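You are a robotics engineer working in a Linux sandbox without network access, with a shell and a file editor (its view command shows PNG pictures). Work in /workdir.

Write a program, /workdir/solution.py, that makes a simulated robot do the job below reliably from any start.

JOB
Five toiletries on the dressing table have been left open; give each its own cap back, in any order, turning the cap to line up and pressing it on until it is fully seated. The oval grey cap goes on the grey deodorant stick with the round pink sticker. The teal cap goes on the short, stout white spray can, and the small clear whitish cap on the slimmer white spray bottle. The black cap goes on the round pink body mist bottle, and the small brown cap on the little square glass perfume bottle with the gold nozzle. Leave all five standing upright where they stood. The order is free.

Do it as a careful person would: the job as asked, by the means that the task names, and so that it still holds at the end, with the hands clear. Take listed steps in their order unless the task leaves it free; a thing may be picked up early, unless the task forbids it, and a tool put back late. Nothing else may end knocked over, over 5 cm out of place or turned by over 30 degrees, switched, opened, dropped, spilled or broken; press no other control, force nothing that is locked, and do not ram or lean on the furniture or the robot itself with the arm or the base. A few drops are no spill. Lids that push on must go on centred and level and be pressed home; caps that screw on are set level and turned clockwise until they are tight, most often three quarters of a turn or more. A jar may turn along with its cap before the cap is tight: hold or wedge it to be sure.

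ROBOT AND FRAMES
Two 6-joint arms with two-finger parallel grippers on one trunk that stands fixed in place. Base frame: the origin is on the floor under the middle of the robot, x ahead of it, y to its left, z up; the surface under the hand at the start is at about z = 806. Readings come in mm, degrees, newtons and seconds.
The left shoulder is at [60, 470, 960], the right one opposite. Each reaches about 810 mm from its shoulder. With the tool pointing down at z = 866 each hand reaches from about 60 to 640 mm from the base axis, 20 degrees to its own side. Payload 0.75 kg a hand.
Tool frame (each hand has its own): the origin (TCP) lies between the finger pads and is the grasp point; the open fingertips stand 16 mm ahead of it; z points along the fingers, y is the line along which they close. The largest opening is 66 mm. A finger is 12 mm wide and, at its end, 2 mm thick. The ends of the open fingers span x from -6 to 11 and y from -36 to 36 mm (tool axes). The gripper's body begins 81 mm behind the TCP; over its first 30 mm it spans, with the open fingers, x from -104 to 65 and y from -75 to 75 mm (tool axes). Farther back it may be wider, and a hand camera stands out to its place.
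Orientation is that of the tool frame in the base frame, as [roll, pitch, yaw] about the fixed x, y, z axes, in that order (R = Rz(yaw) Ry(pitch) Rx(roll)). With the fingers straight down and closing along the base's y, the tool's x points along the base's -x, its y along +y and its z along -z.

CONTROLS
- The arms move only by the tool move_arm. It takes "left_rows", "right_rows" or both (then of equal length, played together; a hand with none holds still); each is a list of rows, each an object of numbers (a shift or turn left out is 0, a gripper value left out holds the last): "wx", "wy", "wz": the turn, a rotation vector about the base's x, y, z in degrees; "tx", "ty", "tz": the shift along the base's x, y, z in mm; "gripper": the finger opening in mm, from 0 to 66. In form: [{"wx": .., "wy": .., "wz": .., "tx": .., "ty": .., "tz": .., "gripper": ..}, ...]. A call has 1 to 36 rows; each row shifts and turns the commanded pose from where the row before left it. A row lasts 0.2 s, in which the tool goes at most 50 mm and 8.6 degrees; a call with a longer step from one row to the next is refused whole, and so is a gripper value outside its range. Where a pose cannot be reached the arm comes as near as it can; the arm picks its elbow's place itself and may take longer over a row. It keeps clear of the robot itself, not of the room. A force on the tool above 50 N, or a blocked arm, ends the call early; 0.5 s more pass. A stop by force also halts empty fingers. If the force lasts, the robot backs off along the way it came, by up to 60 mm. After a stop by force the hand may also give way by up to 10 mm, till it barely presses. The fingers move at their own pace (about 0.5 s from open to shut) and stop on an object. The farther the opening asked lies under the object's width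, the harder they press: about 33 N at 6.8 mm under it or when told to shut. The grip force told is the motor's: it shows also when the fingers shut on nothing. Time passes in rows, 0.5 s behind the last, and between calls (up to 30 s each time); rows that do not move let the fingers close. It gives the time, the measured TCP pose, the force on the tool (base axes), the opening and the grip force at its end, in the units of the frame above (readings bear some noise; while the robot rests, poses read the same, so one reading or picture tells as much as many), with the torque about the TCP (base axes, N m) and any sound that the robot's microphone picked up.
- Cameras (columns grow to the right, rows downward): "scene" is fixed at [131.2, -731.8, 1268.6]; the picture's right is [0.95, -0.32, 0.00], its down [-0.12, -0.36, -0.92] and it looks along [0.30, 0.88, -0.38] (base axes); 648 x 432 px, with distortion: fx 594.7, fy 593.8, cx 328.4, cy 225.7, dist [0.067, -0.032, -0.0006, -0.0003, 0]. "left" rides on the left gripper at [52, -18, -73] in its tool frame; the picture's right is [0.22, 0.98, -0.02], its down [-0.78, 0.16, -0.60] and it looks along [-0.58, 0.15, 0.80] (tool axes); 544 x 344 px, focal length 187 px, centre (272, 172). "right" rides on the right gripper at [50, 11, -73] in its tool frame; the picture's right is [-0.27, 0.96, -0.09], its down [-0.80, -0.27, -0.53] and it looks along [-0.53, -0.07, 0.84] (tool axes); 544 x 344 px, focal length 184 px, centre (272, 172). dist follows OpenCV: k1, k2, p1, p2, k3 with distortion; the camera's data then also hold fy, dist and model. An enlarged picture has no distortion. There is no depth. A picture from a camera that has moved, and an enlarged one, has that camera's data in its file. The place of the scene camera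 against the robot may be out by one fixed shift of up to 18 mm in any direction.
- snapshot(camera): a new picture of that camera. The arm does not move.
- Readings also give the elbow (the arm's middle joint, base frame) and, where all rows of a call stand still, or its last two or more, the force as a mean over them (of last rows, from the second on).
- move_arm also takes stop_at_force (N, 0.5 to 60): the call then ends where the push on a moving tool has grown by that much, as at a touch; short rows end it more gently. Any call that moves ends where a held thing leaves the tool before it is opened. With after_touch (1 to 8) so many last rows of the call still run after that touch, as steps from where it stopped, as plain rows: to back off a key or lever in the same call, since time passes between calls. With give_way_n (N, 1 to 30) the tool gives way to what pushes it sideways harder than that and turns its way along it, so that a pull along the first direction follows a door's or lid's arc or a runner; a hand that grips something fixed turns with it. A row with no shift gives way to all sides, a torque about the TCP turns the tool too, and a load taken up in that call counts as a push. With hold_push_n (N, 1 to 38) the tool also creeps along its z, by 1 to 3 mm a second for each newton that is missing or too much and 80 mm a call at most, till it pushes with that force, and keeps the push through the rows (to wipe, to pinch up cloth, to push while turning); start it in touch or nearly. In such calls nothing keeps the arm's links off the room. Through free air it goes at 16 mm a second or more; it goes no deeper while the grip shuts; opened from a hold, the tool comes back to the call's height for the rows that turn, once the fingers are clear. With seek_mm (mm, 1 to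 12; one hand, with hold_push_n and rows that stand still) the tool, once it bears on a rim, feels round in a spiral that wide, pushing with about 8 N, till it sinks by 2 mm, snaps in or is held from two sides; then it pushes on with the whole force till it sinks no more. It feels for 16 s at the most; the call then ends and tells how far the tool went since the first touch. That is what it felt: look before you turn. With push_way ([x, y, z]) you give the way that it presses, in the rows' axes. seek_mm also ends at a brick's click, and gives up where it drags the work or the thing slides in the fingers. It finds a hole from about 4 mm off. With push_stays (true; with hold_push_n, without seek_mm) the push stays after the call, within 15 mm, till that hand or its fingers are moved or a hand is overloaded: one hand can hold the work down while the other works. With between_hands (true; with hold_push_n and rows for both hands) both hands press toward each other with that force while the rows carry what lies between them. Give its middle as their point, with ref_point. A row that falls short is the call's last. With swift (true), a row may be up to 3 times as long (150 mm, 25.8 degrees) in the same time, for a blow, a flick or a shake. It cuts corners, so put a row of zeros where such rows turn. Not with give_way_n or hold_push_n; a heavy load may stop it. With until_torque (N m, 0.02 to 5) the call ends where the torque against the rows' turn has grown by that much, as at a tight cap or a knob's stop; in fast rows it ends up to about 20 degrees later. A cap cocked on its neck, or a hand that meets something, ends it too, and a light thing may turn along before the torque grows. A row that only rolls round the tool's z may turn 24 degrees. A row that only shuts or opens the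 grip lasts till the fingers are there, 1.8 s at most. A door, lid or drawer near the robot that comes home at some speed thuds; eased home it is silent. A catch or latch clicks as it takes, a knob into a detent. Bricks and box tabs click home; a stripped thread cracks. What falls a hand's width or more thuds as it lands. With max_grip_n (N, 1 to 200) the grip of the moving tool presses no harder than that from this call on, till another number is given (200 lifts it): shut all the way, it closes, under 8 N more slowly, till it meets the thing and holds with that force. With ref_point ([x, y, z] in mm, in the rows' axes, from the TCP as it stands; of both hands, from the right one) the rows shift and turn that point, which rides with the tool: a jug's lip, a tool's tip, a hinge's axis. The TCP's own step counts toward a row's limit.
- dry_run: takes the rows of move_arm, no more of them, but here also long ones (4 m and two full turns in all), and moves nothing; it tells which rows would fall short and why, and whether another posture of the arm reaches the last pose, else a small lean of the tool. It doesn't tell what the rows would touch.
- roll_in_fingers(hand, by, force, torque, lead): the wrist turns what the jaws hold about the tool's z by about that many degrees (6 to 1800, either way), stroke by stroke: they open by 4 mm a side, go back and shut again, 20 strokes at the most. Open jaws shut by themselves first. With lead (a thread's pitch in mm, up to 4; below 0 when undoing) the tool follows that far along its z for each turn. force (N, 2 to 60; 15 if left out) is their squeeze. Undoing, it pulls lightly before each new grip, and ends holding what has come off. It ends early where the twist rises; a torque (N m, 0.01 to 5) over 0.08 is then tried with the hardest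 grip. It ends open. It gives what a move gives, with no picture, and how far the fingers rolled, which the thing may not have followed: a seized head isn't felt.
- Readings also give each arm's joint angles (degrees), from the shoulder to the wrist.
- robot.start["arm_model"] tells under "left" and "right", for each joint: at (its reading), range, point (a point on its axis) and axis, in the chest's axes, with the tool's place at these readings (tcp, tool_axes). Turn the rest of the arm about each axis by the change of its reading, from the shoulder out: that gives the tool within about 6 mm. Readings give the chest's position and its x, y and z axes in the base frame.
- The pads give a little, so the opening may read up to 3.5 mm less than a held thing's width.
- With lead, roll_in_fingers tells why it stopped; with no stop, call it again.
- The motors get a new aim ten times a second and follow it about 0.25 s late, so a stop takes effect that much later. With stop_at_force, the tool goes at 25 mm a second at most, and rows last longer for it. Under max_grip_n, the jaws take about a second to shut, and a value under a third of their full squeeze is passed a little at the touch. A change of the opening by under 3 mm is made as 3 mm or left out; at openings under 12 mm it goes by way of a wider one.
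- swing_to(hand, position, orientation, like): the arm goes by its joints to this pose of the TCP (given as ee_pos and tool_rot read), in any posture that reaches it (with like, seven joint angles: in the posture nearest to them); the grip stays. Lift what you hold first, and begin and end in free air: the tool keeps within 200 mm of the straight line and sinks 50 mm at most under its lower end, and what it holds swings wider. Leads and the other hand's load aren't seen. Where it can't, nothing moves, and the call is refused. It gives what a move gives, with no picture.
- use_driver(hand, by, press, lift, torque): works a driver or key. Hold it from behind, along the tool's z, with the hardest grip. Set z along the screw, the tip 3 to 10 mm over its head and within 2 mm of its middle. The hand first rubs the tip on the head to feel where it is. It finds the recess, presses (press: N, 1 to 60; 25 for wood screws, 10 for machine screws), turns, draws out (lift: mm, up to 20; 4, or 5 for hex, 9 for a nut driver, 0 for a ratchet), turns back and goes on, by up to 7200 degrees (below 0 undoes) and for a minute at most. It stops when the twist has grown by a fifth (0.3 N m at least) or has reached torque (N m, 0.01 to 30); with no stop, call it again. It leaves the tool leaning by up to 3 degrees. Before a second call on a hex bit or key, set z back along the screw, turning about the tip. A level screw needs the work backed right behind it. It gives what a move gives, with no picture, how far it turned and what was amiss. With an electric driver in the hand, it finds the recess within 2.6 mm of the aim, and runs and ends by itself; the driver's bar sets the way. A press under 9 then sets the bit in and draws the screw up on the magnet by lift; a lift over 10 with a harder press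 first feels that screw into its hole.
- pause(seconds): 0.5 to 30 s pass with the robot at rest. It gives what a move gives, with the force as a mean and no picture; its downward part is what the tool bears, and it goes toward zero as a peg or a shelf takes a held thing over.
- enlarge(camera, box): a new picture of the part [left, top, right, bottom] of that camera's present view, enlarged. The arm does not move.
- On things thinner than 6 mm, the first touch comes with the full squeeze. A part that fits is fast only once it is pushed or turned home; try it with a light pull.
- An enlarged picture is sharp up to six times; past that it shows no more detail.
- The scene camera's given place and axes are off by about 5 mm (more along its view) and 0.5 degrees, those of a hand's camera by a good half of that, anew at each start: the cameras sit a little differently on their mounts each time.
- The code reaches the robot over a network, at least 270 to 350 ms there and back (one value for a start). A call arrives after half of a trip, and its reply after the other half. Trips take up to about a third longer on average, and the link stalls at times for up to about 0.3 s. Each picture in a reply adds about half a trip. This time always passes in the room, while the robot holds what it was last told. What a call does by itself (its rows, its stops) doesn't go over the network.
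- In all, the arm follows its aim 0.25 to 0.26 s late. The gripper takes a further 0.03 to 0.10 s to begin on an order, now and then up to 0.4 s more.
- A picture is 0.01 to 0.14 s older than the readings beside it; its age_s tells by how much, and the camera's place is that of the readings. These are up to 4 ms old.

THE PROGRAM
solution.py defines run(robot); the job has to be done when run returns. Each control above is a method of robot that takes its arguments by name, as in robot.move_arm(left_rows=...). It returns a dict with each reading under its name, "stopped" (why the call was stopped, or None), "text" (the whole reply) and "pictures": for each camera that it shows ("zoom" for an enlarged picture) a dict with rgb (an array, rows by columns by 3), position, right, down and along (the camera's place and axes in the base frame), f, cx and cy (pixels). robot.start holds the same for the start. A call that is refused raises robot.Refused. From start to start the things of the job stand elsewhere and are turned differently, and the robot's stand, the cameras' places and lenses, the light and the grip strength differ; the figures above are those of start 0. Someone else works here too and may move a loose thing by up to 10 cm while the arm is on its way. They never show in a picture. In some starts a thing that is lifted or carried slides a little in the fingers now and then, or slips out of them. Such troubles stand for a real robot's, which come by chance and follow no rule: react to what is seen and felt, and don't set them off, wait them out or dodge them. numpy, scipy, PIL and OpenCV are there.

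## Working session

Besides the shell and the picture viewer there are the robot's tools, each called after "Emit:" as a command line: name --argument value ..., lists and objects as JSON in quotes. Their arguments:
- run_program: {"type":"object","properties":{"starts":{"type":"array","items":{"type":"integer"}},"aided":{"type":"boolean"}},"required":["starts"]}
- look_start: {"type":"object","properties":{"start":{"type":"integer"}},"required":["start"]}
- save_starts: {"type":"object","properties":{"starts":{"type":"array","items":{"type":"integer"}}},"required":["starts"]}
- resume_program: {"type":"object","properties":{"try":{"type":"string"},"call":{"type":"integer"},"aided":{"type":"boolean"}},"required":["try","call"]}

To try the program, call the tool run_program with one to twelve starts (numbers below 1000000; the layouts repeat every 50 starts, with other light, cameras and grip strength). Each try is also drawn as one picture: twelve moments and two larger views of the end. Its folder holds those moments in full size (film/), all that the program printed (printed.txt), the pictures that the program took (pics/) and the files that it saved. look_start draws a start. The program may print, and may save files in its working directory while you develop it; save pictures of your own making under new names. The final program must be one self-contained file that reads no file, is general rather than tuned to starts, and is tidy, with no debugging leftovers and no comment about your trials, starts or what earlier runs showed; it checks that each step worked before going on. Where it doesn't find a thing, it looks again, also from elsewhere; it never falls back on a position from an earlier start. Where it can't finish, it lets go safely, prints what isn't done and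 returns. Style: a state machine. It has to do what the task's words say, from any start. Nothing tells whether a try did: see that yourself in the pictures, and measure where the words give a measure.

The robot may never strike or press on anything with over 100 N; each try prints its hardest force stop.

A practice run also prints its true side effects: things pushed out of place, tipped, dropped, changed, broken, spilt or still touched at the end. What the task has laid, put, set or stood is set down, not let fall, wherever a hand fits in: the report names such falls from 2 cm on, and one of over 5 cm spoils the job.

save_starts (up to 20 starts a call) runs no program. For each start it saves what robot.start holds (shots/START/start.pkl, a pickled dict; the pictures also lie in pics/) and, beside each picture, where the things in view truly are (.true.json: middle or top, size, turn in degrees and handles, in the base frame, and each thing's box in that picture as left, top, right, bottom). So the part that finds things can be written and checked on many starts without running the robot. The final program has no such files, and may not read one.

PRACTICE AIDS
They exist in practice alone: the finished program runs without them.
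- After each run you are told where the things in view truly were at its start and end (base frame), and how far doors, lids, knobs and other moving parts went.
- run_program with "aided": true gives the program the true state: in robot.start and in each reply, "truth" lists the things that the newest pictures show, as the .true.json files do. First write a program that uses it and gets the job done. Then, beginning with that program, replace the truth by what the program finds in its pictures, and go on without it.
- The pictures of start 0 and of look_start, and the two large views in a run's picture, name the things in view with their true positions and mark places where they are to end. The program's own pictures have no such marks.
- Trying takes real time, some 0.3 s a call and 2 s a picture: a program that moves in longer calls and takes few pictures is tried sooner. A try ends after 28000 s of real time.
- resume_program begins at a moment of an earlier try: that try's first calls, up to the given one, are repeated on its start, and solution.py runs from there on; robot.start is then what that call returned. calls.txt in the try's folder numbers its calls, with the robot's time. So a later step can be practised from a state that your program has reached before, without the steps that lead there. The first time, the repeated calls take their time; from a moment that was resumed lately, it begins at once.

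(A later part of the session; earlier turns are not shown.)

View /workdir/dev/m_bro.png

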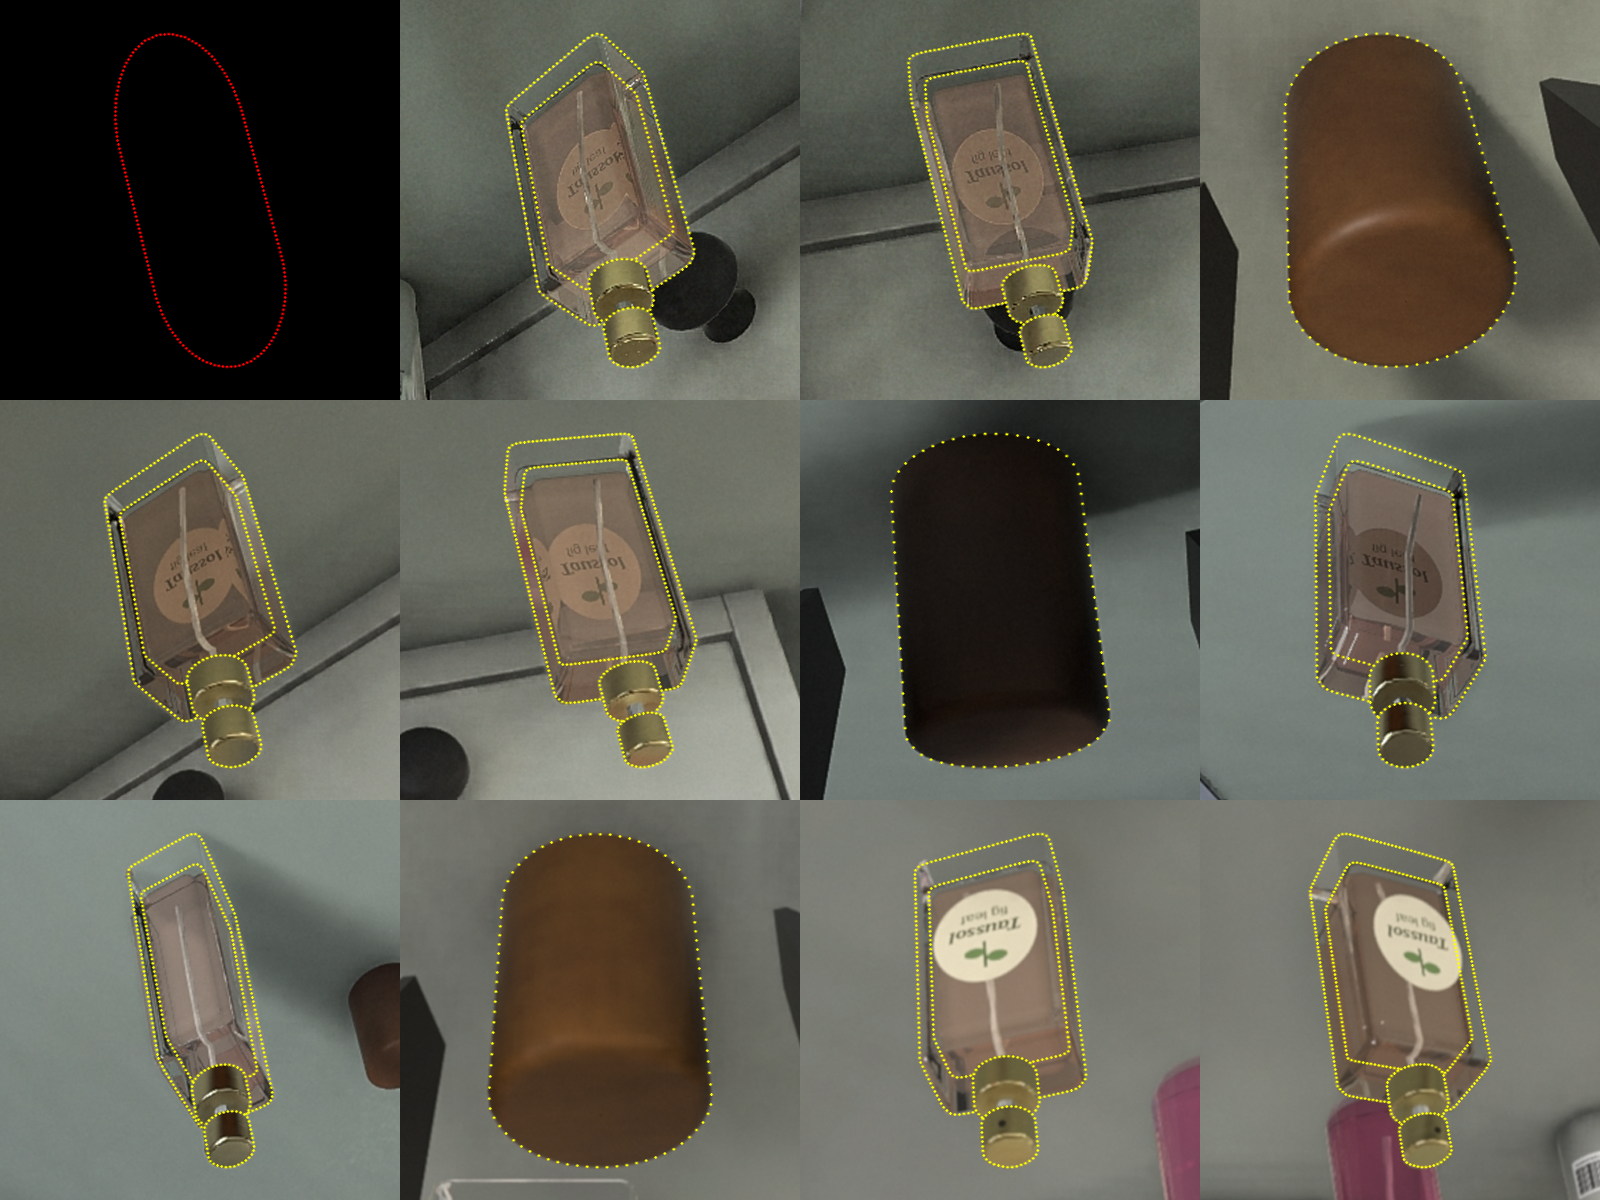

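```bash
cd /workdir/dev; ls; wc -l p*.py; cat p1_arm.py
```

```text
__pycache__
build.py
fit0.py
jt.py
kin.py
lay.py
m.png
m_bla.png
m_bro.png
m_cle.png
m_left.png
m_right.png
m_scene.png
mont.py
o1.txt
o2.txt
off.py
p1_arm.py
p2_view.py
p3_things.py
p4_find.py
p5_plan.py
p6_job.py
rec.py
refine.py
rel.py
sfm0.py
simple.py
sol.py
solution_wrap.py
stiff.py
stiff2.py
stiff3.py
stiff4.py
summ.py
t1.py
t10.py
t11.py
t12.py
t13.py
t2.py
t3.py
t4.py
t5.py
t6.py
t7.py
t8.py
t9.py
truth11.pkl
truth2.pkl
truth20.pkl
truth25.pkl
truth4.pkl
truth9.pkl
v1.py
v2.py
v3.py
wrap.py
xp.py
  257 p1_arm.py
  205 p2_view.py
  158 p3_things.py
   67 p4_find.py
   59 p5_plan.py
  274 p6_job.py
 1020 total
from collections import Counter
from functools import cached_property

import cv2
import numpy as np
from scipy.optimize import least_squares
from scipy.sparse import coo_matrix
from scipy.sparse.csgraph import connected_components
from scipy.spatial import ConvexHull
from scipy.spatial.transform import Rotation

UP = np.array([0.0, 0.0, 1.0])


class Trouble(Exception):
    """A step did not work out."""


# ---------------------------------------------------------------- kinematics

SHOULDER = {"left": np.array([60.0, 470.0, 960.0]), "right": np.array([60.0, -470.0, 960.0])}
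UPPER_ARM = np.array([59.55, 0.0, 300.0])
FOREARM = 300.0
HAND = 199.7
JOINT_LOW = np.radians([-120, -60, 27, -120, 10, -165])
JOINT_HIGH = np.radians([120, 67, 160, 120, 121, 165])
FRICTION_LAG = np.radians([0.08, 0.95, 0.38, 0.10, 0.06, 0.10])
STIFFNESS = np.array([300.0, 220.0, 380.0, 200.0, 200.0, 100.0])  # N m a radian
NIMBLE = np.array([1.0, 0.0, 0.0, 1.0, 1.0, 0.0])  # joints with little friction, for fine corrections
OPEN = 66.0


def turn(axis, angle):
    """Rotation matrix about the x, y or z axis (0, 1, 2); radians."""
    c, s = np.cos(angle), np.sin(angle)
    i, j = (axis + 1) % 3, (axis + 2) % 3
    rot = np.eye(3)
    rot[i, i], rot[i, j], rot[j, i], rot[j, j] = c, -s, s, c
    return rot


def from_rotvec(vec):
    return cv2.Rodrigues(np.asarray(vec, float))[0]


def to_rotvec(rot):
    return Rotation.from_matrix(rot).as_rotvec()


def unit(vec):
    return vec / (np.linalg.norm(vec, axis=-1, keepdims=True) + 1e-12)


def eased(rows):
    """Shares of a way, row by row, for a move that starts and ends softly."""
    return (1 - np.cos(np.linspace(0, np.pi, int(rows) + 3)[1:])) / 2


def attitude(heading, lean):
    """Tool axes for fingers that lean from straight down toward a heading; degrees."""
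    return turn(2, np.radians(heading)) @ turn(1, np.radians(180 - lean))


def chain(side, q):
    """The tool's place and axes, and a point on and the direction of each joint's axis."""
    upper = turn(2, q[0]) @ turn(1, q[1])
    fore = upper @ turn(1, q[2])
    rolled = fore @ turn(2, q[3])
    rot = rolled @ turn(1, q[4]) @ turn(2, q[5])
    elbow = SHOULDER[side] + upper @ UPPER_ARM
    wrist = elbow + FOREARM * fore[:, 2]
    points = np.array([SHOULDER[side], SHOULDER[side], elbow, wrist, wrist, wrist])
    axes = np.array([UP, upper[:, 1], upper[:, 1], fore[:, 2], rolled[:, 1], rot[:, 2]])
    return wrist + HAND * rot[:, 2], rot, points, axes


def forward(side, q):
    return chain(side, q)[:2]


def inverse(side, pos, rot):
    """Joint angles, elbow up, for a tool pose; a pose too far off gives a straight elbow."""
    wrist = pos - HAND * rot[:, 2] - SHOULDER[side]
    upper, kink = np.linalg.norm(UPPER_ARM), np.arctan2(UPPER_ARM[0], UPPER_ARM[2])
    waist = np.arctan2(wrist[1], wrist[0])
    bend = np.arccos(np.clip((wrist @ wrist - upper**2 - FOREARM**2) / (2 * upper * FOREARM), -1, 1))
    lift = np.arctan2(np.hypot(*wrist[:2]), wrist[2])
    lift -= np.arctan2(FOREARM * np.sin(bend), upper + FOREARM * np.cos(bend))
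    hand = (turn(2, waist) @ turn(1, lift + bend)).T @ rot
    return np.array([waist, lift - kink, bend + kink, np.arctan2(hand[1, 2], hand[0, 2]),
                     np.arccos(np.clip(hand[2, 2], -1, 1)), np.arctan2(hand[2, 1], -hand[2, 0])])


def levers(side, q):
    """Joint torques (N m) with which the tool pushes straight down by one newton."""
    pos, _, points, axes = chain(side, q)
    return -np.cross(axes, pos - points)[:, 2] / 1000


class Arm:
    """One arm: moves the true tool pose along straight lines, allowing for joint friction.

    errors holds what the calibration found: joint offsets (6), sag of four joints under the
    arm's weight (4), and the shift (3) and turn (3) of the camera on its bracket.
    """

    ERROR_SIZES = np.r_[np.radians([0.2, 0.4, 0.5, 2.5, 2.5, 2.5, 0.8, 1.0, 2.0, 2.0]),
                        [3.0] * 3, np.radians([0.35] * 3)]

    def __init__(self, robot, side):
        self.robot, self.side = robot, side
        self.errors = np.zeros(len(self.ERROR_SIZES))
        self.way = np.zeros(6)
        self.trim = np.zeros(6)
        self.sounds = ""
        self.note(robot.start)
        self.aim = self.read_pose
        pos, rot = self.read_pose
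        picture = robot.start["pictures"][side]
        self.mount = rot.T @ (picture["position"] - pos), rot.T @ camera_axes(picture)
        self.finder = View(self, picture)

    def note(self, reply):
        side = self.side
        self.read_pose = (np.array(reply[side + "_ee_pos"]),
                          Rotation.from_euler("xyz", reply[side + "_tool_rot"], degrees=True).as_matrix())
        self.q = inverse(side, *self.read_pose)
        self.force = np.array(reply[side + "_force"])
        self.width = reply[side + "_grip_width"]
        self.sounds += str(reply.get("heard") or "")

    def offsets(self, q):
        return self.errors[:6] + np.r_[0, self.errors[6:10], 0] * levers(self.side, q)

    def pose(self, q=None):
        """The true tool pose at the present, or the given, joint readings."""
        q = self.q if q is None else q
        return forward(self.side, q + self.offsets(q))

    def camera_mount(self):
        return self.mount[0] + self.errors[10:13], from_rotvec(self.errors[13:16]) @ self.mount[1]

    def joints_for(self, pos, rot):
        q = inverse(self.side, pos, rot)
        return q - self.offsets(q)

    def reaches(self, pos, rot):
        q = self.joints_for(pos, rot)
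        return bool(np.all((q > JOINT_LOW) & (q < JOINT_HIGH)))

    def play(self, rows, **options):
        for first in range(0, len(rows), 36):
            reply = self.robot.move_arm(**{self.side + "_rows": rows[first:first + 36]}, **options)
            self.note(reply)
            if reply["stopped"]:
                self.aim, self.way = self.read_pose, np.zeros(6)
                raise Trouble(f"the {self.side} arm was stopped: {reply['stopped']}")

    def send(self, aims, grip=None):
        """Play joint aims as rows of move_arm."""
        rows = []
        for q in aims:
            pos, rot = forward(self.side, q)
            step = np.r_[pos - self.aim[0], np.degrees(to_rotvec(rot @ self.aim[1].T))]
            parts = int(max(np.linalg.norm(step[:3]) / 48, np.linalg.norm(step[3:]) / 8.3)) + 1
            row = dict(zip(("tx", "ty", "tz", "wx", "wy", "wz"), (step / parts).tolist()))
            if grip is not None:
                row["gripper"] = float(grip)
            rows += [row] * parts
            self.aim = pos, rot
        self.play(rows)

    def follow(self, path, grip=None):
        """Go through joint angles, each aim leading by the lag that friction gives its joint."""
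        aims, last = [], self.q
        for q in path:
            moves = np.abs(q - last) > np.radians(0.1)
            self.way = np.where(moves, np.sign(q - last), self.way)
            last = np.where(moves, q, last)
            aims.append(q + self.way * FRICTION_LAG)
        self.send(aims + aims[-1:], grip)
        (pos, rot), (read_pos, read_rot) = forward(self.side, path[-1]), self.read_pose
        self.aim = self.aim[0] + read_pos - pos, read_rot @ rot.T @ self.aim[1]
        self.trim = np.zeros(6)

    def move(self, pos, rot, pace=20.0, grip=None):
        """Go along a straight line; pace is mm a row."""
        here, axes = self.pose()
        spin = to_rotvec(rot @ axes.T)
        shares = eased(max(np.linalg.norm(pos - here) / pace, np.linalg.norm(spin) / np.radians(5)))
        self.follow([self.joints_for(here + s * (pos - here), from_rotvec(s * spin) @ axes) for s in shares], grip)

    def travel(self, pos, rot, grip=None):
        """Go by the joints, which keeps the wrist from flipping, without sinking on the way."""
        here, goal, path = self.pose()[0], self.joints_for(pos, rot), []
        for s in eased(max(np.linalg.norm(pos - here) / 25, np.abs(goal - self.q).max() / np.radians(5))):
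            place, axes = self.pose(self.q + s * (goal - self.q))
            path.append(self.joints_for(np.r_[place[:2], here[2] + s * (pos[2] - here[2])], axes))
        self.follow(path, grip)

    def nudge(self, shift):
        """A small step with no turn in it, which the arm follows most steadily."""
        self.aim = self.aim[0] + shift, self.aim[1]
        self.play([dict(zip(("tx", "ty", "tz"), (shift / 3).tolist()))] * 3)

    def where(self, point):
        pos, rot = self.pose()
        return pos + rot @ point

    def lower(self, point, place, step=2.0):
        """Bring a point of the tool down to a place in small steps; tells whether it met nothing on the way."""
        heights = [self.where(point)[2]]
        while heights[-1] > place[2] + step / 2:
            self.nudge(np.r_[np.clip(0.4 * (place - self.where(point))[:2], -0.7, 0.7), -step])
            heights.append(self.where(point)[2])
            if len(heights) > 3 and heights[-3] - heights[-1] < 0.6 * step and self.force[2] > 3:
                return False
        return True

    def bear_down(self, place, rot, push):
        """Press down on a place with about push newtons, loading each joint so that the tool does not stray."""
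        q = self.joints_for(np.r_[place[:2], self.pose()[0][2]], rot)
        self.way[1:3] = 1
        begin = inverse(self.side, *self.aim)
        end = q + self.way * FRICTION_LAG + self.trim + push * levers(self.side, q) / STIFFNESS
        self.send([begin + s * (end - begin) for s in (0.4, 0.8, 1.0)])
        tcp, _, points, axes = chain(self.side, self.q)
        miss = (place - self.pose()[0])[:2]
        self.trim += 0.4 * np.linalg.pinv(np.cross(axes, tcp - points)[:, :2].T * NIMBLE) @ miss

    def relax(self):
        """Take the push off whatever the tool bears on."""
        begin, self.way = inverse(self.side, *self.aim), np.zeros(6)
        self.send([begin + s * (self.q - begin) for s in eased(2)])

    def grip(self, width, force=200):
        self.play([{"gripper": float(width)}], max_grip_n=force)

    def look(self):
        return View(self, self.robot.snapshot(camera=self.side)["pictures"][self.side])

    def in_picture(self, points):
        """Where points lie in the camera's present view, as shares of its width and height."""
        self.finder.q = self.q
        self.finder.place()
        return self.finder.project(points) / self.finder.rgb.shape[1::-1]

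    def zoom(self, *things):
        """An enlarged picture of things."""
        full = np.array(self.finder.rgb.shape[1::-1])
        pixels = full * np.clip(self.in_picture(np.vstack([thing.corners for thing in things])), 0, 1)
        size = full * np.clip(np.max((np.ptp(pixels, axis=0) + 24) / full), 1 / 6, 1)
        corner = np.clip((pixels.min(0) + pixels.max(0) - size) / 2, 0, full - size)
        box = np.r_[corner, corner + size].round().astype(int).tolist()
        return View(self, self.robot.enlarge(camera=self.side, box=box)["pictures"]["zoom"])
```

```bash
cd /workdir/dev; cat p0*.py 2>/dev/null; cat p2_view.py p3_things.py
```

```text
# ------------------------------------------------------------------ pictures

FINGER = np.array([(x, y, z) for z, xs, ys in ((17, (-7, 7), (-1, 4)), (-52, (-27, 27), (-1, 20)),
                                              (-66, (-27, 27), (-1, 26))) for x in xs for y in ys], float)
FINGER_FACES = ConvexHull(FINGER).equations


def crosses(faces, eye, points):
    """Which of the lines from the eye to the points pass through a convex solid."""
    at_eye, at_end = faces[:, :3] @ eye + faces[:, 3], points @ faces[:, :3].T + faces[:, 3]
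    share = at_eye / (at_eye - at_end + 1e-9)
    enter = np.where(at_eye > 0, np.where(at_end > 0, 2, share), 0).max(1, initial=0)
    return enter < np.where((at_eye <= 0) & (at_end > 0), share, 1).min(1, initial=1)


def camera_axes(picture):
    return Rotation.from_matrix(np.c_[picture["right"], picture["down"], picture["along"]]).as_matrix()


class View:
    """A picture of a hand camera, with the camera's true pose as far as it is calibrated."""

    def __init__(self, arm, picture):
        self.arm, self.rgb, self.width = arm, picture["rgb"], arm.width
        self.focal = picture["f"]
        self.centre = np.array([picture["cx"], picture["cy"]]) - 0.5
        rot = camera_axes(picture) @ arm.mount[1].T
        self.q = inverse(arm.side, picture["position"] - rot @ arm.mount[0], rot)
        self.cover = None
        self.place()

    def place(self):
        self.tool = pos, rot = self.arm.pose(self.q)
        shift, axes = self.arm.camera_mount()
        self.pos, self.rot = pos + rot @ shift, rot @ axes

    def project(self, points):
        local = (points - self.pos) @ self.rot
        return local[..., :2] / np.maximum(local[..., 2:], 1.0) * self.focal + self.centre

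    def scale_at(self, point):
        return self.focal / np.linalg.norm(point - self.pos)

    def rays(self, pixels):
        return unit(np.c_[(pixels - self.centre) / self.focal, np.ones(len(pixels))]) @ self.rot.T

    @cached_property
    def clear(self):
        """A mask that is 1 where the fingers do not hide the room."""
        mask = np.ones(self.rgb.shape[:2], np.uint8)
        pos, rot = self.tool
        for sign in (1, -1):
            corners = (FINGER + [0, self.width / 2, 0]) * [1, sign, 1]
            hull = cv2.convexHull(self.project(corners @ rot.T + pos).round().astype(np.int32))
            cv2.fillConvexPoly(mask, hull, 0)
        return cv2.erode(mask, np.ones((9, 9), np.uint8))

    def sees(self, points):
        """Which points lie in the picture, hidden neither by a finger nor by the cap in the hand."""
        pixels = self.project(points)
        seen = np.all((pixels > 3) & (pixels < np.array(self.rgb.shape[1::-1]) - 4), 1)
        pos, rot = self.tool
        for sign in (1, -1):
            eye, ends = ((p - pos) @ rot * [1, sign, 1] - [0, self.width / 2, 0] for p in (self.pos, points))
            seen &= ~crosses(FINGER_FACES, eye, ends + 5 * unit(eye - ends))
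        return seen if self.cover is None else seen & ~crosses(self.cover, self.pos, points)

    def read(self, image, points):
        """The values of an image of this view at a table of points; 0 outside it."""
        return cv2.remap(image, self.project(points).astype(np.float32), None, cv2.INTER_NEAREST)

    @cached_property
    def smooth(self):
        return cv2.GaussianBlur(self.rgb.astype(np.float32), None, 0.8)

    @cached_property
    def grain(self):
        """The directions of the edges round each pixel, as the cosine and sine of twice their angle."""
        dx, dy = (cv2.Sobel(self.smooth, -1, k, 1 - k) / 8 for k in (1, 0))
        xx, yy, xy = (dx * dx).sum(2), (dy * dy).sum(2), (dx * dy).sum(2)
        field = np.dstack([xx - yy, 2 * xy]) * (self.clear / (xx + yy + 20))[..., None]
        return cv2.GaussianBlur(field, None, 1.5)

    def edges_near(self, pixels, normals, reach):
        """For each pixel the best edge within reach along its normal, and how plain it is, from 0 to 1."""
        if not len(pixels):
            return pixels, np.zeros(0)
        across = np.arange(-np.ceil(reach) - 1, np.ceil(reach) + 1.1, 0.5)
        lines = pixels[:, None] + across[:, None] * normals[:, None]
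        sideways = 1.5 * (normals[:, ::-1] * [1, -1])[:, None]
        strips = np.array([cv2.remap(self.smooth, (lines + k * sideways).astype(np.float32), None, cv2.INTER_LINEAR,
                                     borderMode=cv2.BORDER_REPLICATE) for k in (-1, 0, 1)])
        mean = strips.mean(0)
        rise = np.sum((mean[:, 2:] - mean[:, :-2]) ** 2, -1)
        askew = np.sum((strips[2] - strips[0])[:, 1:-1] ** 2, -1) / 9
        plain = (rise / (rise + 8 * askew + 6))[:, 1:-1]
        before, here, after = (np.sqrt(rise[:, k:rise.shape[1] - 2 + k]) for k in range(3))
        across = across[2:-2]
        plain *= (here >= before) & (here > after)
        best = np.arange(len(pixels)), np.argmax(plain * here**0.4 * np.exp(-0.7 * (across / reach) ** 2), 1)
        finer = 0.25 * (before - after)[best] / np.minimum((before + after - 2 * here)[best], -1e-6)
        return pixels + (across[best[1]] + np.clip(finer, -0.25, 0.25))[:, None] * normals, plain[best]

    @cached_property
    def features(self):
        """SIFT features, taken in a stereographic copy, which keeps shapes at the wide edges."""
        def source(pixels):
            flat = (pixels - [320, 240]) / 300
            return flat / (1 - np.sum(flat**2, -1, keepdims=True) / 4) * self.focal + self.centre

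        lookup = source(np.dstack(np.meshgrid(np.arange(640), np.arange(480)))).astype(np.float32)
        grey = (255 * (cv2.cvtColor(self.rgb, cv2.COLOR_RGB2GRAY) / 255) ** 0.6).astype(np.uint8)
        grey = cv2.remap(grey, lookup, None, cv2.INTER_CUBIC, borderMode=cv2.BORDER_REPLICATE)
        mask = cv2.remap(self.clear, lookup, None, cv2.INTER_NEAREST)
        sift = cv2.SIFT_create(1000, contrastThreshold=0.008, enable_precise_upscale=True)
        found, codes = sift.detectAndCompute(grey, cv2.erode(mask, np.ones((9, 9), np.uint8)))
        codes = np.zeros((0, 128), np.float32) if codes is None else codes
        return source(np.array([k.pt for k in found]).reshape(-1, 2)), np.sqrt(codes / codes.sum(1, keepdims=True))


# --------------------------------------------------------------- calibration

def match_features(a, b, gate):
    """Pairs of features that look alike and whose rays meet within gate (radians)."""
    (pixels_a, codes_a), (pixels_b, codes_b) = a.features, b.features
    if min(len(pixels_a), len(pixels_b)) < 2:
        return np.zeros((0, 2), int)
    planes = unit(np.cross(b.pos - a.pos, a.rays(pixels_a)))
    alike = (codes_a @ codes_b.T) * (np.abs(planes @ b.rays(pixels_b).T) < gate)
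    i, j = np.arange(len(pixels_a)), alike.argmax(1)
    best, mutual = alike[i, j], alike.argmax(0)[j] == i
    alike[i, j] = 0
    good = mutual & (best > 0.92) & (1 - best < 0.55 * (1 - alike.max(1)))
    return np.c_[i, j][good]


def triangulate(origins, rays, track):
    """For each track the point nearest to its rays, and how firmly they fix it."""
    across = np.eye(3) - rays[:, :, None] * rays[:, None, :]
    gather = coo_matrix((np.ones(len(track)), (track, np.arange(len(track))))).tocsr()
    normal = (gather @ across.reshape(-1, 9)).reshape(-1, 3, 3) + 1e-9 * np.eye(3)
    moment = gather @ (across @ origins[:, :, None])[:, :, 0]
    return np.linalg.solve(normal, moment[:, :, None])[:, :, 0], normal


def calibrate(arms, views):
    """Find the arms' errors that make the views agree; gives the points seen in the room."""
    first = np.cumsum([0] + [len(v.features[0]) for v in views])
    owner = np.repeat(np.arange(len(views)), np.diff(first))
    pixel = 1 / views[0].focal

    def all_rays():
        return np.array([v.pos for v in views])[owner], np.vstack([v.rays(v.features[0]) for v in views])

    def all_matches(gate):
        return np.vstack([match_features(a, b, gate) + first[[i, j]]
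                          for i, a in enumerate(views) for j, b in enumerate(views[:i])
                          if 25 < np.linalg.norm(a.pos - b.pos) < 330]).T

    def adjust(misfit, scale):
        def residuals(x):
            for arm, errors in zip(arms, x.reshape(len(arms), -1)):
                arm.errors = errors * Arm.ERROR_SIZES
            for view in views:
                view.place()
            off = misfit() / scale
            return np.r_[np.sign(off) * np.sqrt(np.log1p(off**2)), x]

        begin = np.concatenate([arm.errors / Arm.ERROR_SIZES for arm in arms])
        residuals(least_squares(residuals, begin, ftol=1e-4, max_nfev=20).x)

    def ray_gaps():
        origins, rays = all_rays()
        return np.sum(unit(np.cross(origins[right] - origins[left], rays[left])) * rays[right], 1)

    def point_gaps():
        origins, rays = (part[used] for part in all_rays())
        return unit(triangulate(origins, rays, track)[0][track] - origins) - rays

    if not any(arm.errors.any() for arm in arms):
        left, right = all_matches(0.15)
        if len(left) < 200:
            raise Trouble("the hand cameras show too little to calibrate the arms")
        for scale in (6, 1.5):
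            adjust(ray_gaps, scale * pixel)
    left, right = all_matches(8 * pixel)
    close = np.abs(ray_gaps()) < 1.5 * pixel
    links = coo_matrix((np.ones(close.sum()), (left[close], right[close])), (len(owner),) * 2)
    label = connected_components(links, directed=False)[1]
    used = np.arange(len(owner))
    for limit in (3, 1.3):
        while True:
            used = used[np.bincount(label[used])[label[used]] >= 3]
            track = np.unique(label[used], return_inverse=True)[1]
            gaps = np.linalg.norm(point_gaps(), axis=1)
            worst = np.zeros(len(track))
            np.maximum.at(worst, track, gaps)
            if worst.max() <= limit * pixel:
                break
            used = used[gaps <= np.maximum(0.8 * worst[track], limit * pixel)]
        adjust(lambda: point_gaps().ravel(), 0.4 * pixel)
    points, firmness = triangulate(*(part[used] for part in all_rays()), track)
    return points[np.linalg.eigvalsh(firmness)[:, 0] > 0.01]


# -------------------------------------------------------------------- things

def loft(*rings, squareness=2.0):
    """Corners of a convex solid through rings (height, half length[, half width])."""
    angles = np.linspace(0, 2 * np.pi, 32, endpoint=False)
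    circle = np.c_[np.cos(angles), np.sin(angles)]
    circle = np.sign(circle) * np.abs(circle) ** (2 / squareness)
    return np.vstack([np.c_[circle * ring[1:], np.full(len(angles), ring[0])] for ring in rings])


# Each shape is a list of convex parts, from the top down, at its usual size.
SHAPES = {
    "perfume bottle": [loft((78.8, 5.45), (86.4, 5.45), (87.3, 4.4)),
                       loft((65.6, 6.7), (72.8, 6.7), (73.6, 5.9)),
                       loft((7.5, 13.3, 7.9), (55.0, 13.3, 7.9), squareness=10),
                       loft((0.8, 16.0, 10.4), (62.0, 16.0, 10.4), (65.2, 14.2, 9.4), squareness=10)],
    "body mist": [loft((102.1, 5.35), (109.9, 5.35), (110.7, 4.4)),
                  loft((88.0, 10.4), (96.2, 10.4), (97.0, 10.0)),
                  loft((0, 16.2), (3.6, 18.3), (81.5, 18.5), (88.0, 12.0))],
    "spray bottle": [loft((98.5, 5.6), (105.5, 5.6), (106.5, 5.3)),
                     loft((83.3, 7.3), (92.5, 7.3), (93.1, 6.5)),
                     loft((0, 12.3), (3.3, 13.6), (75.1, 13.6), (83.4, 7.9))],
    "spray can": [loft((92.2, 5.75), (99.5, 5.75), (100.3, 5.3)),
                  loft((79.0, 8.95), (86.4, 8.95), (86.9, 8.3)),
                  loft((0, 16.0), (3.3, 17.35), (75.1, 17.35), (77.6, 14.9))],
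    "deodorant stick": [loft((72.7, 18.2, 8.7), (87.0, 18.8, 8.2), (92.6, 16.4, 7.5), (98.2, 7.3, 3.7), squareness=2.5),
                        loft((72.7, 24.45, 14.3), squareness=2.5),
                        loft((1.0, 21.8, 12.8), (72.7, 24.45, 14.4), squareness=2.5)],
    "brown cap": [loft((0, 10.35), (28.4, 10.35), (29.9, 9.2))],
    "black cap": [loft((0, 16.8), (32.7, 16.8), (34.2, 15.3))],
    "clear cap": [loft((28.6, 9.4)), loft((0, 9.4)), loft((0, 9.4), (28.6, 9.4)),
                  loft((0, 11.15), (29.4, 11.15), (30.7, 10.0))],
    "teal cap": [loft((0, 17.35), (34.1, 17.35), (36.0, 15.5))],
    "oval cap": [loft((0, 24.6, 14.4), (20.3, 25.2, 14.7), (26.9, 22.1, 12.8), (34.3, 10.0, 5.5), squareness=2.5)],
}
PAIRS = {"brown cap": "perfume bottle", "black cap": "body mist", "clear cap": "spray bottle",
         "teal cap": "spray can", "oval cap": "deodorant stick"}
PLAY = 0.8  # mm by which two views may disagree
SEATS = {"perfume bottle": 66.2, "body mist": 88.3, "spray bottle": 83.6, "spray can": 79.0, "deodorant stick": 73.0}


class Thing:
    """A shape with a state: its foot (3), yaw, tilt (2), and the logs of its width and height scales."""

    def __init__(self, name, state, parts=None):
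        self.name, self.state = name, np.array(state, float)
        self.parts = parts or SHAPES[name]

    @property
    def foot(self):
        return self.state[:3]

    @property
    def size(self):
        return np.ptp(np.vstack(self.parts), axis=0) * np.exp(self.state[[6, 6, 7]])

    @property
    def top(self):
        return self.world(np.array([0, 0, self.parts[0][:, 2].max()]))

    @property
    def rot(self):
        return from_rotvec([self.state[4], self.state[5], 0]) @ turn(2, self.state[3])

    @property
    def corners(self):
        return self.world(np.vstack(self.parts))

    def world(self, points):
        return (points * np.exp(self.state[[6, 6, 7]])) @ self.rot.T + self.foot

    def changed(self, by=0.0):
        return Thing(self.name, self.state + by, self.parts)

    def put(self, foot, rot):
        tilt = unit(np.cross(UP, rot[:, 2])) * np.arccos(np.clip(rot[2, 2], -1, 1))
        level = from_rotvec(-tilt) @ rot
        self.state[:6] = *foot, np.arctan2(level[1, 0], level[0, 0]), *tilt[:2]

    def outline(self, view, spacing):
        """Points of the shape, about spacing mm apart, on its outline in a view, and their normals there."""
        spacing *= view.scale_at(self.top)
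        points, normals, covers = [], [], []
        for part in self.parts:
            pixels = view.project(self.world(part))
            ring = cv2.convexHull(pixels.astype(np.float32), returnPoints=False)[:, 0]
            after = np.roll(ring, -1)
            sides = pixels[after] - pixels[ring]
            outward = unit(sides[:, ::-1] * [1, -1])
            ends = np.r_[0, np.cumsum(np.linalg.norm(sides, axis=1))]
            count = int(np.clip(ends[-1] / spacing, 8, 300))
            along = np.interp((np.arange(count) + 0.5) / count * ends[-1], ends, np.arange(len(ends)))
            side, share = along.astype(int), (along % 1)[:, None]
            places = pixels[ring[side]] + share * sides[side]
            bare = np.ones(count, bool)
            for directions, bounds in covers:
                bare &= (places @ directions.T - bounds).max(1) > 0.5
            covers.append((outward, np.sum(outward * pixels[ring], 1)))
            points.append((part[ring[side]] * (1 - share) + part[after[side]] * share)[bare])
            normals.append(outward[side][bare])
        return np.vstack(points), np.vstack(normals)

    def edges(self, view, shift, reach, spacing):
        """Outline points in sight, their normals, the edges within reach mm of them, and how plain these are."""
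        points, normals = self.outline(view, spacing)
        seen = view.sees(self.world(points))
        points, normals, scale = points[seen], normals[seen], view.scale_at(self.top)
        pixels = view.project(self.world(points)) + shift * scale
        return points, normals, *view.edges_near(pixels, normals, 1.5 + reach * scale)

    def fit(self, views, leeway, reaches=(4, 2.5, 1.5, 0.8), spacing=2.0, likely=None):
        """Draw the outline onto the edges in the views; gives the share of it that then lies on an edge.

        leeway is how far each value may stray from the likely state. The last view counts as exact,
        while the others may be a little out, as the arm's joints have some play.
        """
        likely = self.state.copy() if likely is None else likely
        shifts = np.zeros((len(views), 2))
        for reach in reaches:
            found = [self.edges(view, shift, reach, spacing) for view, shift in zip(views, shifts)]
            if sum(len(f[0]) for f in found) < 12:
                return 0.0
            points, normals, edges, plain = (np.concatenate(column) for column in zip(*found))
            owner = np.repeat(np.arange(len(views)), [len(f[0]) for f in found])
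            scale = np.array([view.scale_at(self.top) for view in views])[owner, None]
            normals = normals / (0.5 + 0.4 * reach * scale)

            def gaps(thing):
                places = thing.world(points)
                pixels = np.vstack([view.project(places[owner == k]) for k, view in enumerate(views)])
                return np.sum((pixels + shifts[owner] * scale - edges) * normals, 1)

            off = gaps(self)
            slopes = np.column_stack([(gaps(self.changed(step / 1e3)) - off) * 1e3 for step in np.diag(leeway)]
                                     + [PLAY * normals * scale * (owner[:, None] == k) for k in range(len(views) - 1)])
            strayed = np.r_[(self.state - likely) / leeway, shifts[:-1].ravel() / PLAY]
            for _ in range(4):
                weights = 0.3 * plain / (1 + off**2) ** 1.5
                change = -np.linalg.solve(slopes.T * weights @ slopes + np.eye(len(strayed)),
                                          slopes.T @ (weights * off) + strayed)
                strayed, off = strayed + change, off + slopes @ change
            self.state, shifts[:-1] = likely + strayed[:8] * leeway, PLAY * strayed[8:].reshape(-1, 2)
        return float(np.mean(plain * np.exp(-off**2 / 2)))

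    def catch(self, view, leeway):
        """Fit to one view from several beginnings, since a bright edge inside can hold the outline fast."""
        steps = leeway[0] * np.array([(0, 0), (-1, 0), (1, 0), (0, -1), (0, 1), (0, -2), (0, 2)])
        trials = [self.changed(np.r_[view.rot[:, :2] @ step, np.zeros(5)]) for step in steps]
        shares = [trial.fit([view], leeway, (2, 1.5, 1, 0.6), 1.5, self.state) for trial in trials]
        self.state = trials[np.argmax(shares)].state
        return max(shares)


def leeway(place=0.0, height=0.0, yaw=0.0, tilt=0.0, size=0.0):
    """How far a fit may move a thing: mm, mm, degrees, degrees and a share of its size."""
    return np.array([place, place, height, np.radians(yaw), np.radians(tilt), np.radians(tilt), size, size]) + 1e-6
```

```bash
cd /workdir/dev; cat p4_find.py p5_plan.py
```

```text
# ----------------------------------------------------------------- searching

TABLE_AREA = np.array([[240.0, -380.0], [670.0, 520.0]])
YAWS = {"perfume bottle": 4, "deodorant stick": 4, "oval cap": 4}  # turns to try for shapes that are not round


def table_height(views):
    """The height of the level plane on which the fine patterns of the views agree best."""
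    patterns = []
    for view in views:
        grey = np.log(cv2.cvtColor(view.rgb, cv2.COLOR_RGB2GRAY).astype(np.float32) + 10)
        fine = cv2.GaussianBlur(grey, None, 1.0) - cv2.GaussianBlur(grey, None, 2.5)
        patterns.append(np.clip(fine / 0.01, -1, 1) * view.clear)
    plane = np.dstack(np.meshgrid(np.arange(240, 500, 2), np.arange(-330, 430, 2), 0.0))
    heights, agreement = views[0].tool[0][2] - np.arange(150, 470, 2.0), []
    for height in heights:
        laid = np.array([view.read(pattern, plane + height * UP) for view, pattern in zip(views, patterns)])
        own = np.sum(laid**2)
        agreement.append((np.sum(laid.sum(0) ** 2) - own) / (np.sum(np.abs(laid).sum(0) ** 2) - own))
    return heights[np.argmax(agreement)]


def best_views(thing, views, count):
    """The views that show most of a thing, and show it largest."""
    corners = thing.corners[None, ::12]
    shares = [(view.read(view.clear, corners).mean(), view) for view in views]
    shares.sort(key=lambda pair: np.linalg.norm(pair[1].pos - thing.foot) / (pair[0] + 1e-3))
    return [view for share, view in shares if share > 0.6][:count]


def likely_places(name, state, views, area, count):
    """Where in an area, and how turned, a shape's outline runs best with the grain of the views."""
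    shifts = np.dstack(np.meshgrid(*[np.arange(-26, 27, 4.0)] * 2, 0)).reshape(-1, 1, 3)
    turns = YAWS.get(name, 1)
    found = []
    for x in np.arange(area[0, 0], area[1, 0], 56) + 28:
        for y in np.arange(area[0, 1], area[1, 1], 56) + 28:
            thing = Thing(name, np.r_[x, y, state[2:]])
            chosen = best_views(thing, views, 7)
            for thing.state[3] in np.arange(turns if chosen else 0) * np.pi / turns:
                score = np.zeros(len(shifts))
                for view in chosen:
                    points, normals = thing.outline(view, 6.0)
                    doubled = np.c_[normals[:, 0] ** 2 - normals[:, 1] ** 2, 2 * normals.prod(1)]
                    score += np.sum(view.read(view.grain, thing.world(points) + shifts) * doubled, 2).mean(1)
                found.append(np.c_[score / (len(chosen) + 0.5), thing.state + np.pad(shifts[:, 0], ((0, 0), (0, 5)))])
    found, things = np.vstack(found + [np.zeros((0, 9))]), []
    while len(found) and len(things) < count:
        things.append(Thing(name, found[found[:, 0].argmax(), 1:]))
        found = found[np.linalg.norm(found[:, 1:3] - things[-1].foot[:2], axis=1) > 22]
    return things


def tint(thing, views):
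    """A thing's brightness, redness and yellowness against the table top round it, as logs of ratios."""
    body = thing.parts[-1]
    inside = thing.world((0.4 * body.mean(0) + 0.6 * body)[None, ::3])
    around = np.dstack(np.meshgrid(np.arange(290, 510, 12), np.arange(-260, 340, 12), thing.foot[2]))
    ratios = []
    for view in views:
        own, table = (view.read(view.smooth, p)[view.read(view.clear, p) > 0] for p in (inside, around))
        if len(own) > 5 and len(table) > 20:
            ratios.append(np.log((np.median(own, 0) + 8) / (np.median(table, 0) + 8)))
    red, green, blue = np.median(ratios, 0) if ratios else np.zeros(3)
    return np.array([(red + green + blue) / 3, red - green, green - blue])


# ------------------------------------------------------------------ planning

PINCH = np.array([2.5, 0.0, 6.0])  # the point of the pads that is laid on a cap's axis
TIP = np.array([7.5, 0.0, 15.5])  # the point of the shut fingertips that presses


def hand_balls(width):
    """The hand as balls (x, y, z, radius) in the tool frame."""
    half = width / 2
    side = [(0, half + 2, 11, 7), (0, half + 4, -6, 11), (8, half + 8, -25, 12), (-8, half + 8, -25, 12),
            (16, half + 15, -45, 15), (-16, half + 15, -45, 15), (0, half + 15, -66, 20),
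            (10, 65, -88, 16), (-10, 65, -88, 16), (12, 40, -90, 17), (-12, 40, -90, 17),
            (55, 13, -85, 16), (-100, 12, -112, 18), (-75, 12, -123, 18)]
    middle = [(28, 0, -90, 14), (-48, 0, -124, 18), (0, 0, -115, 32), (0, 0, -160, 44), (0, 0, -205, 46)]
    return np.vstack([side, np.multiply(side, [1, -1, 1, 1]), middle])


def clearance(pos, rot, width, columns):
    """The least gap between the hand and upright columns (x, y, top, radius)."""
    balls = hand_balls(width)
    apart = (balls[:, :3] @ rot.T + pos)[:, None] - columns[:, :3]
    sideways = np.linalg.norm(apart[..., :2], axis=-1) - columns[:, 3]
    return (np.hypot(np.maximum(sideways, 0), np.maximum(apart[..., 2], 0)) - balls[:, 3:]).min()


def bearing(arm, point):
    return np.degrees(np.arctan2(*(point[:2] - SHOULDER[arm.side][:2])[::-1]))


def best_heading(arm, point, top, lean, width, columns, yaw=None, straight=1.0):
    """Cost and heading of the best way to bring the pinch down on a point from the height top."""
    outward = bearing(arm, point)
    sways = np.arange(-105, 106, 15) if yaw is None else (yaw - outward) % 180 - np.array([0, 180])
    best = np.inf, outward
    for sway in sways:
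        rot = attitude(outward + sway, lean)
        low = point - rot @ PINCH
        high = np.r_[low[:2], top]
        if arm.reaches(low, rot) and arm.reaches(high, rot):
            q = np.degrees(arm.joints_for(low, rot))
            gap = clearance(low, rot, width, columns)
            cost = (max(0, 30 - gap) / 10) ** 3 + (max(0, 35 - q[4]) / 10) ** 2 + (max(0, 60 - q[2]) / 15) ** 2
            cost += straight * (sway / 60) ** 2 * (0.3 + lean / 20)
            best = min(best, (cost, outward + sway))
    return best


def pinch_point(cap):
    return cap.foot + 19 * UP


def obstacles(points, table, things):
    """Those of the points seen in the room that belong to other things standing over the table."""
    points = points[(points[:, 2] > table + 15) & (points[:, 2] < table + 400) & (np.abs(points[:, :2]).max(1) < 760)]
    for thing in things:
        points = points[np.linalg.norm(points[:, :2] - thing.foot[:2], axis=1) > thing.size[0] / 2 + 15]
    return points[np.sum(np.linalg.norm(points[:, None] - points, axis=2) < 30, 1) > 2]
```

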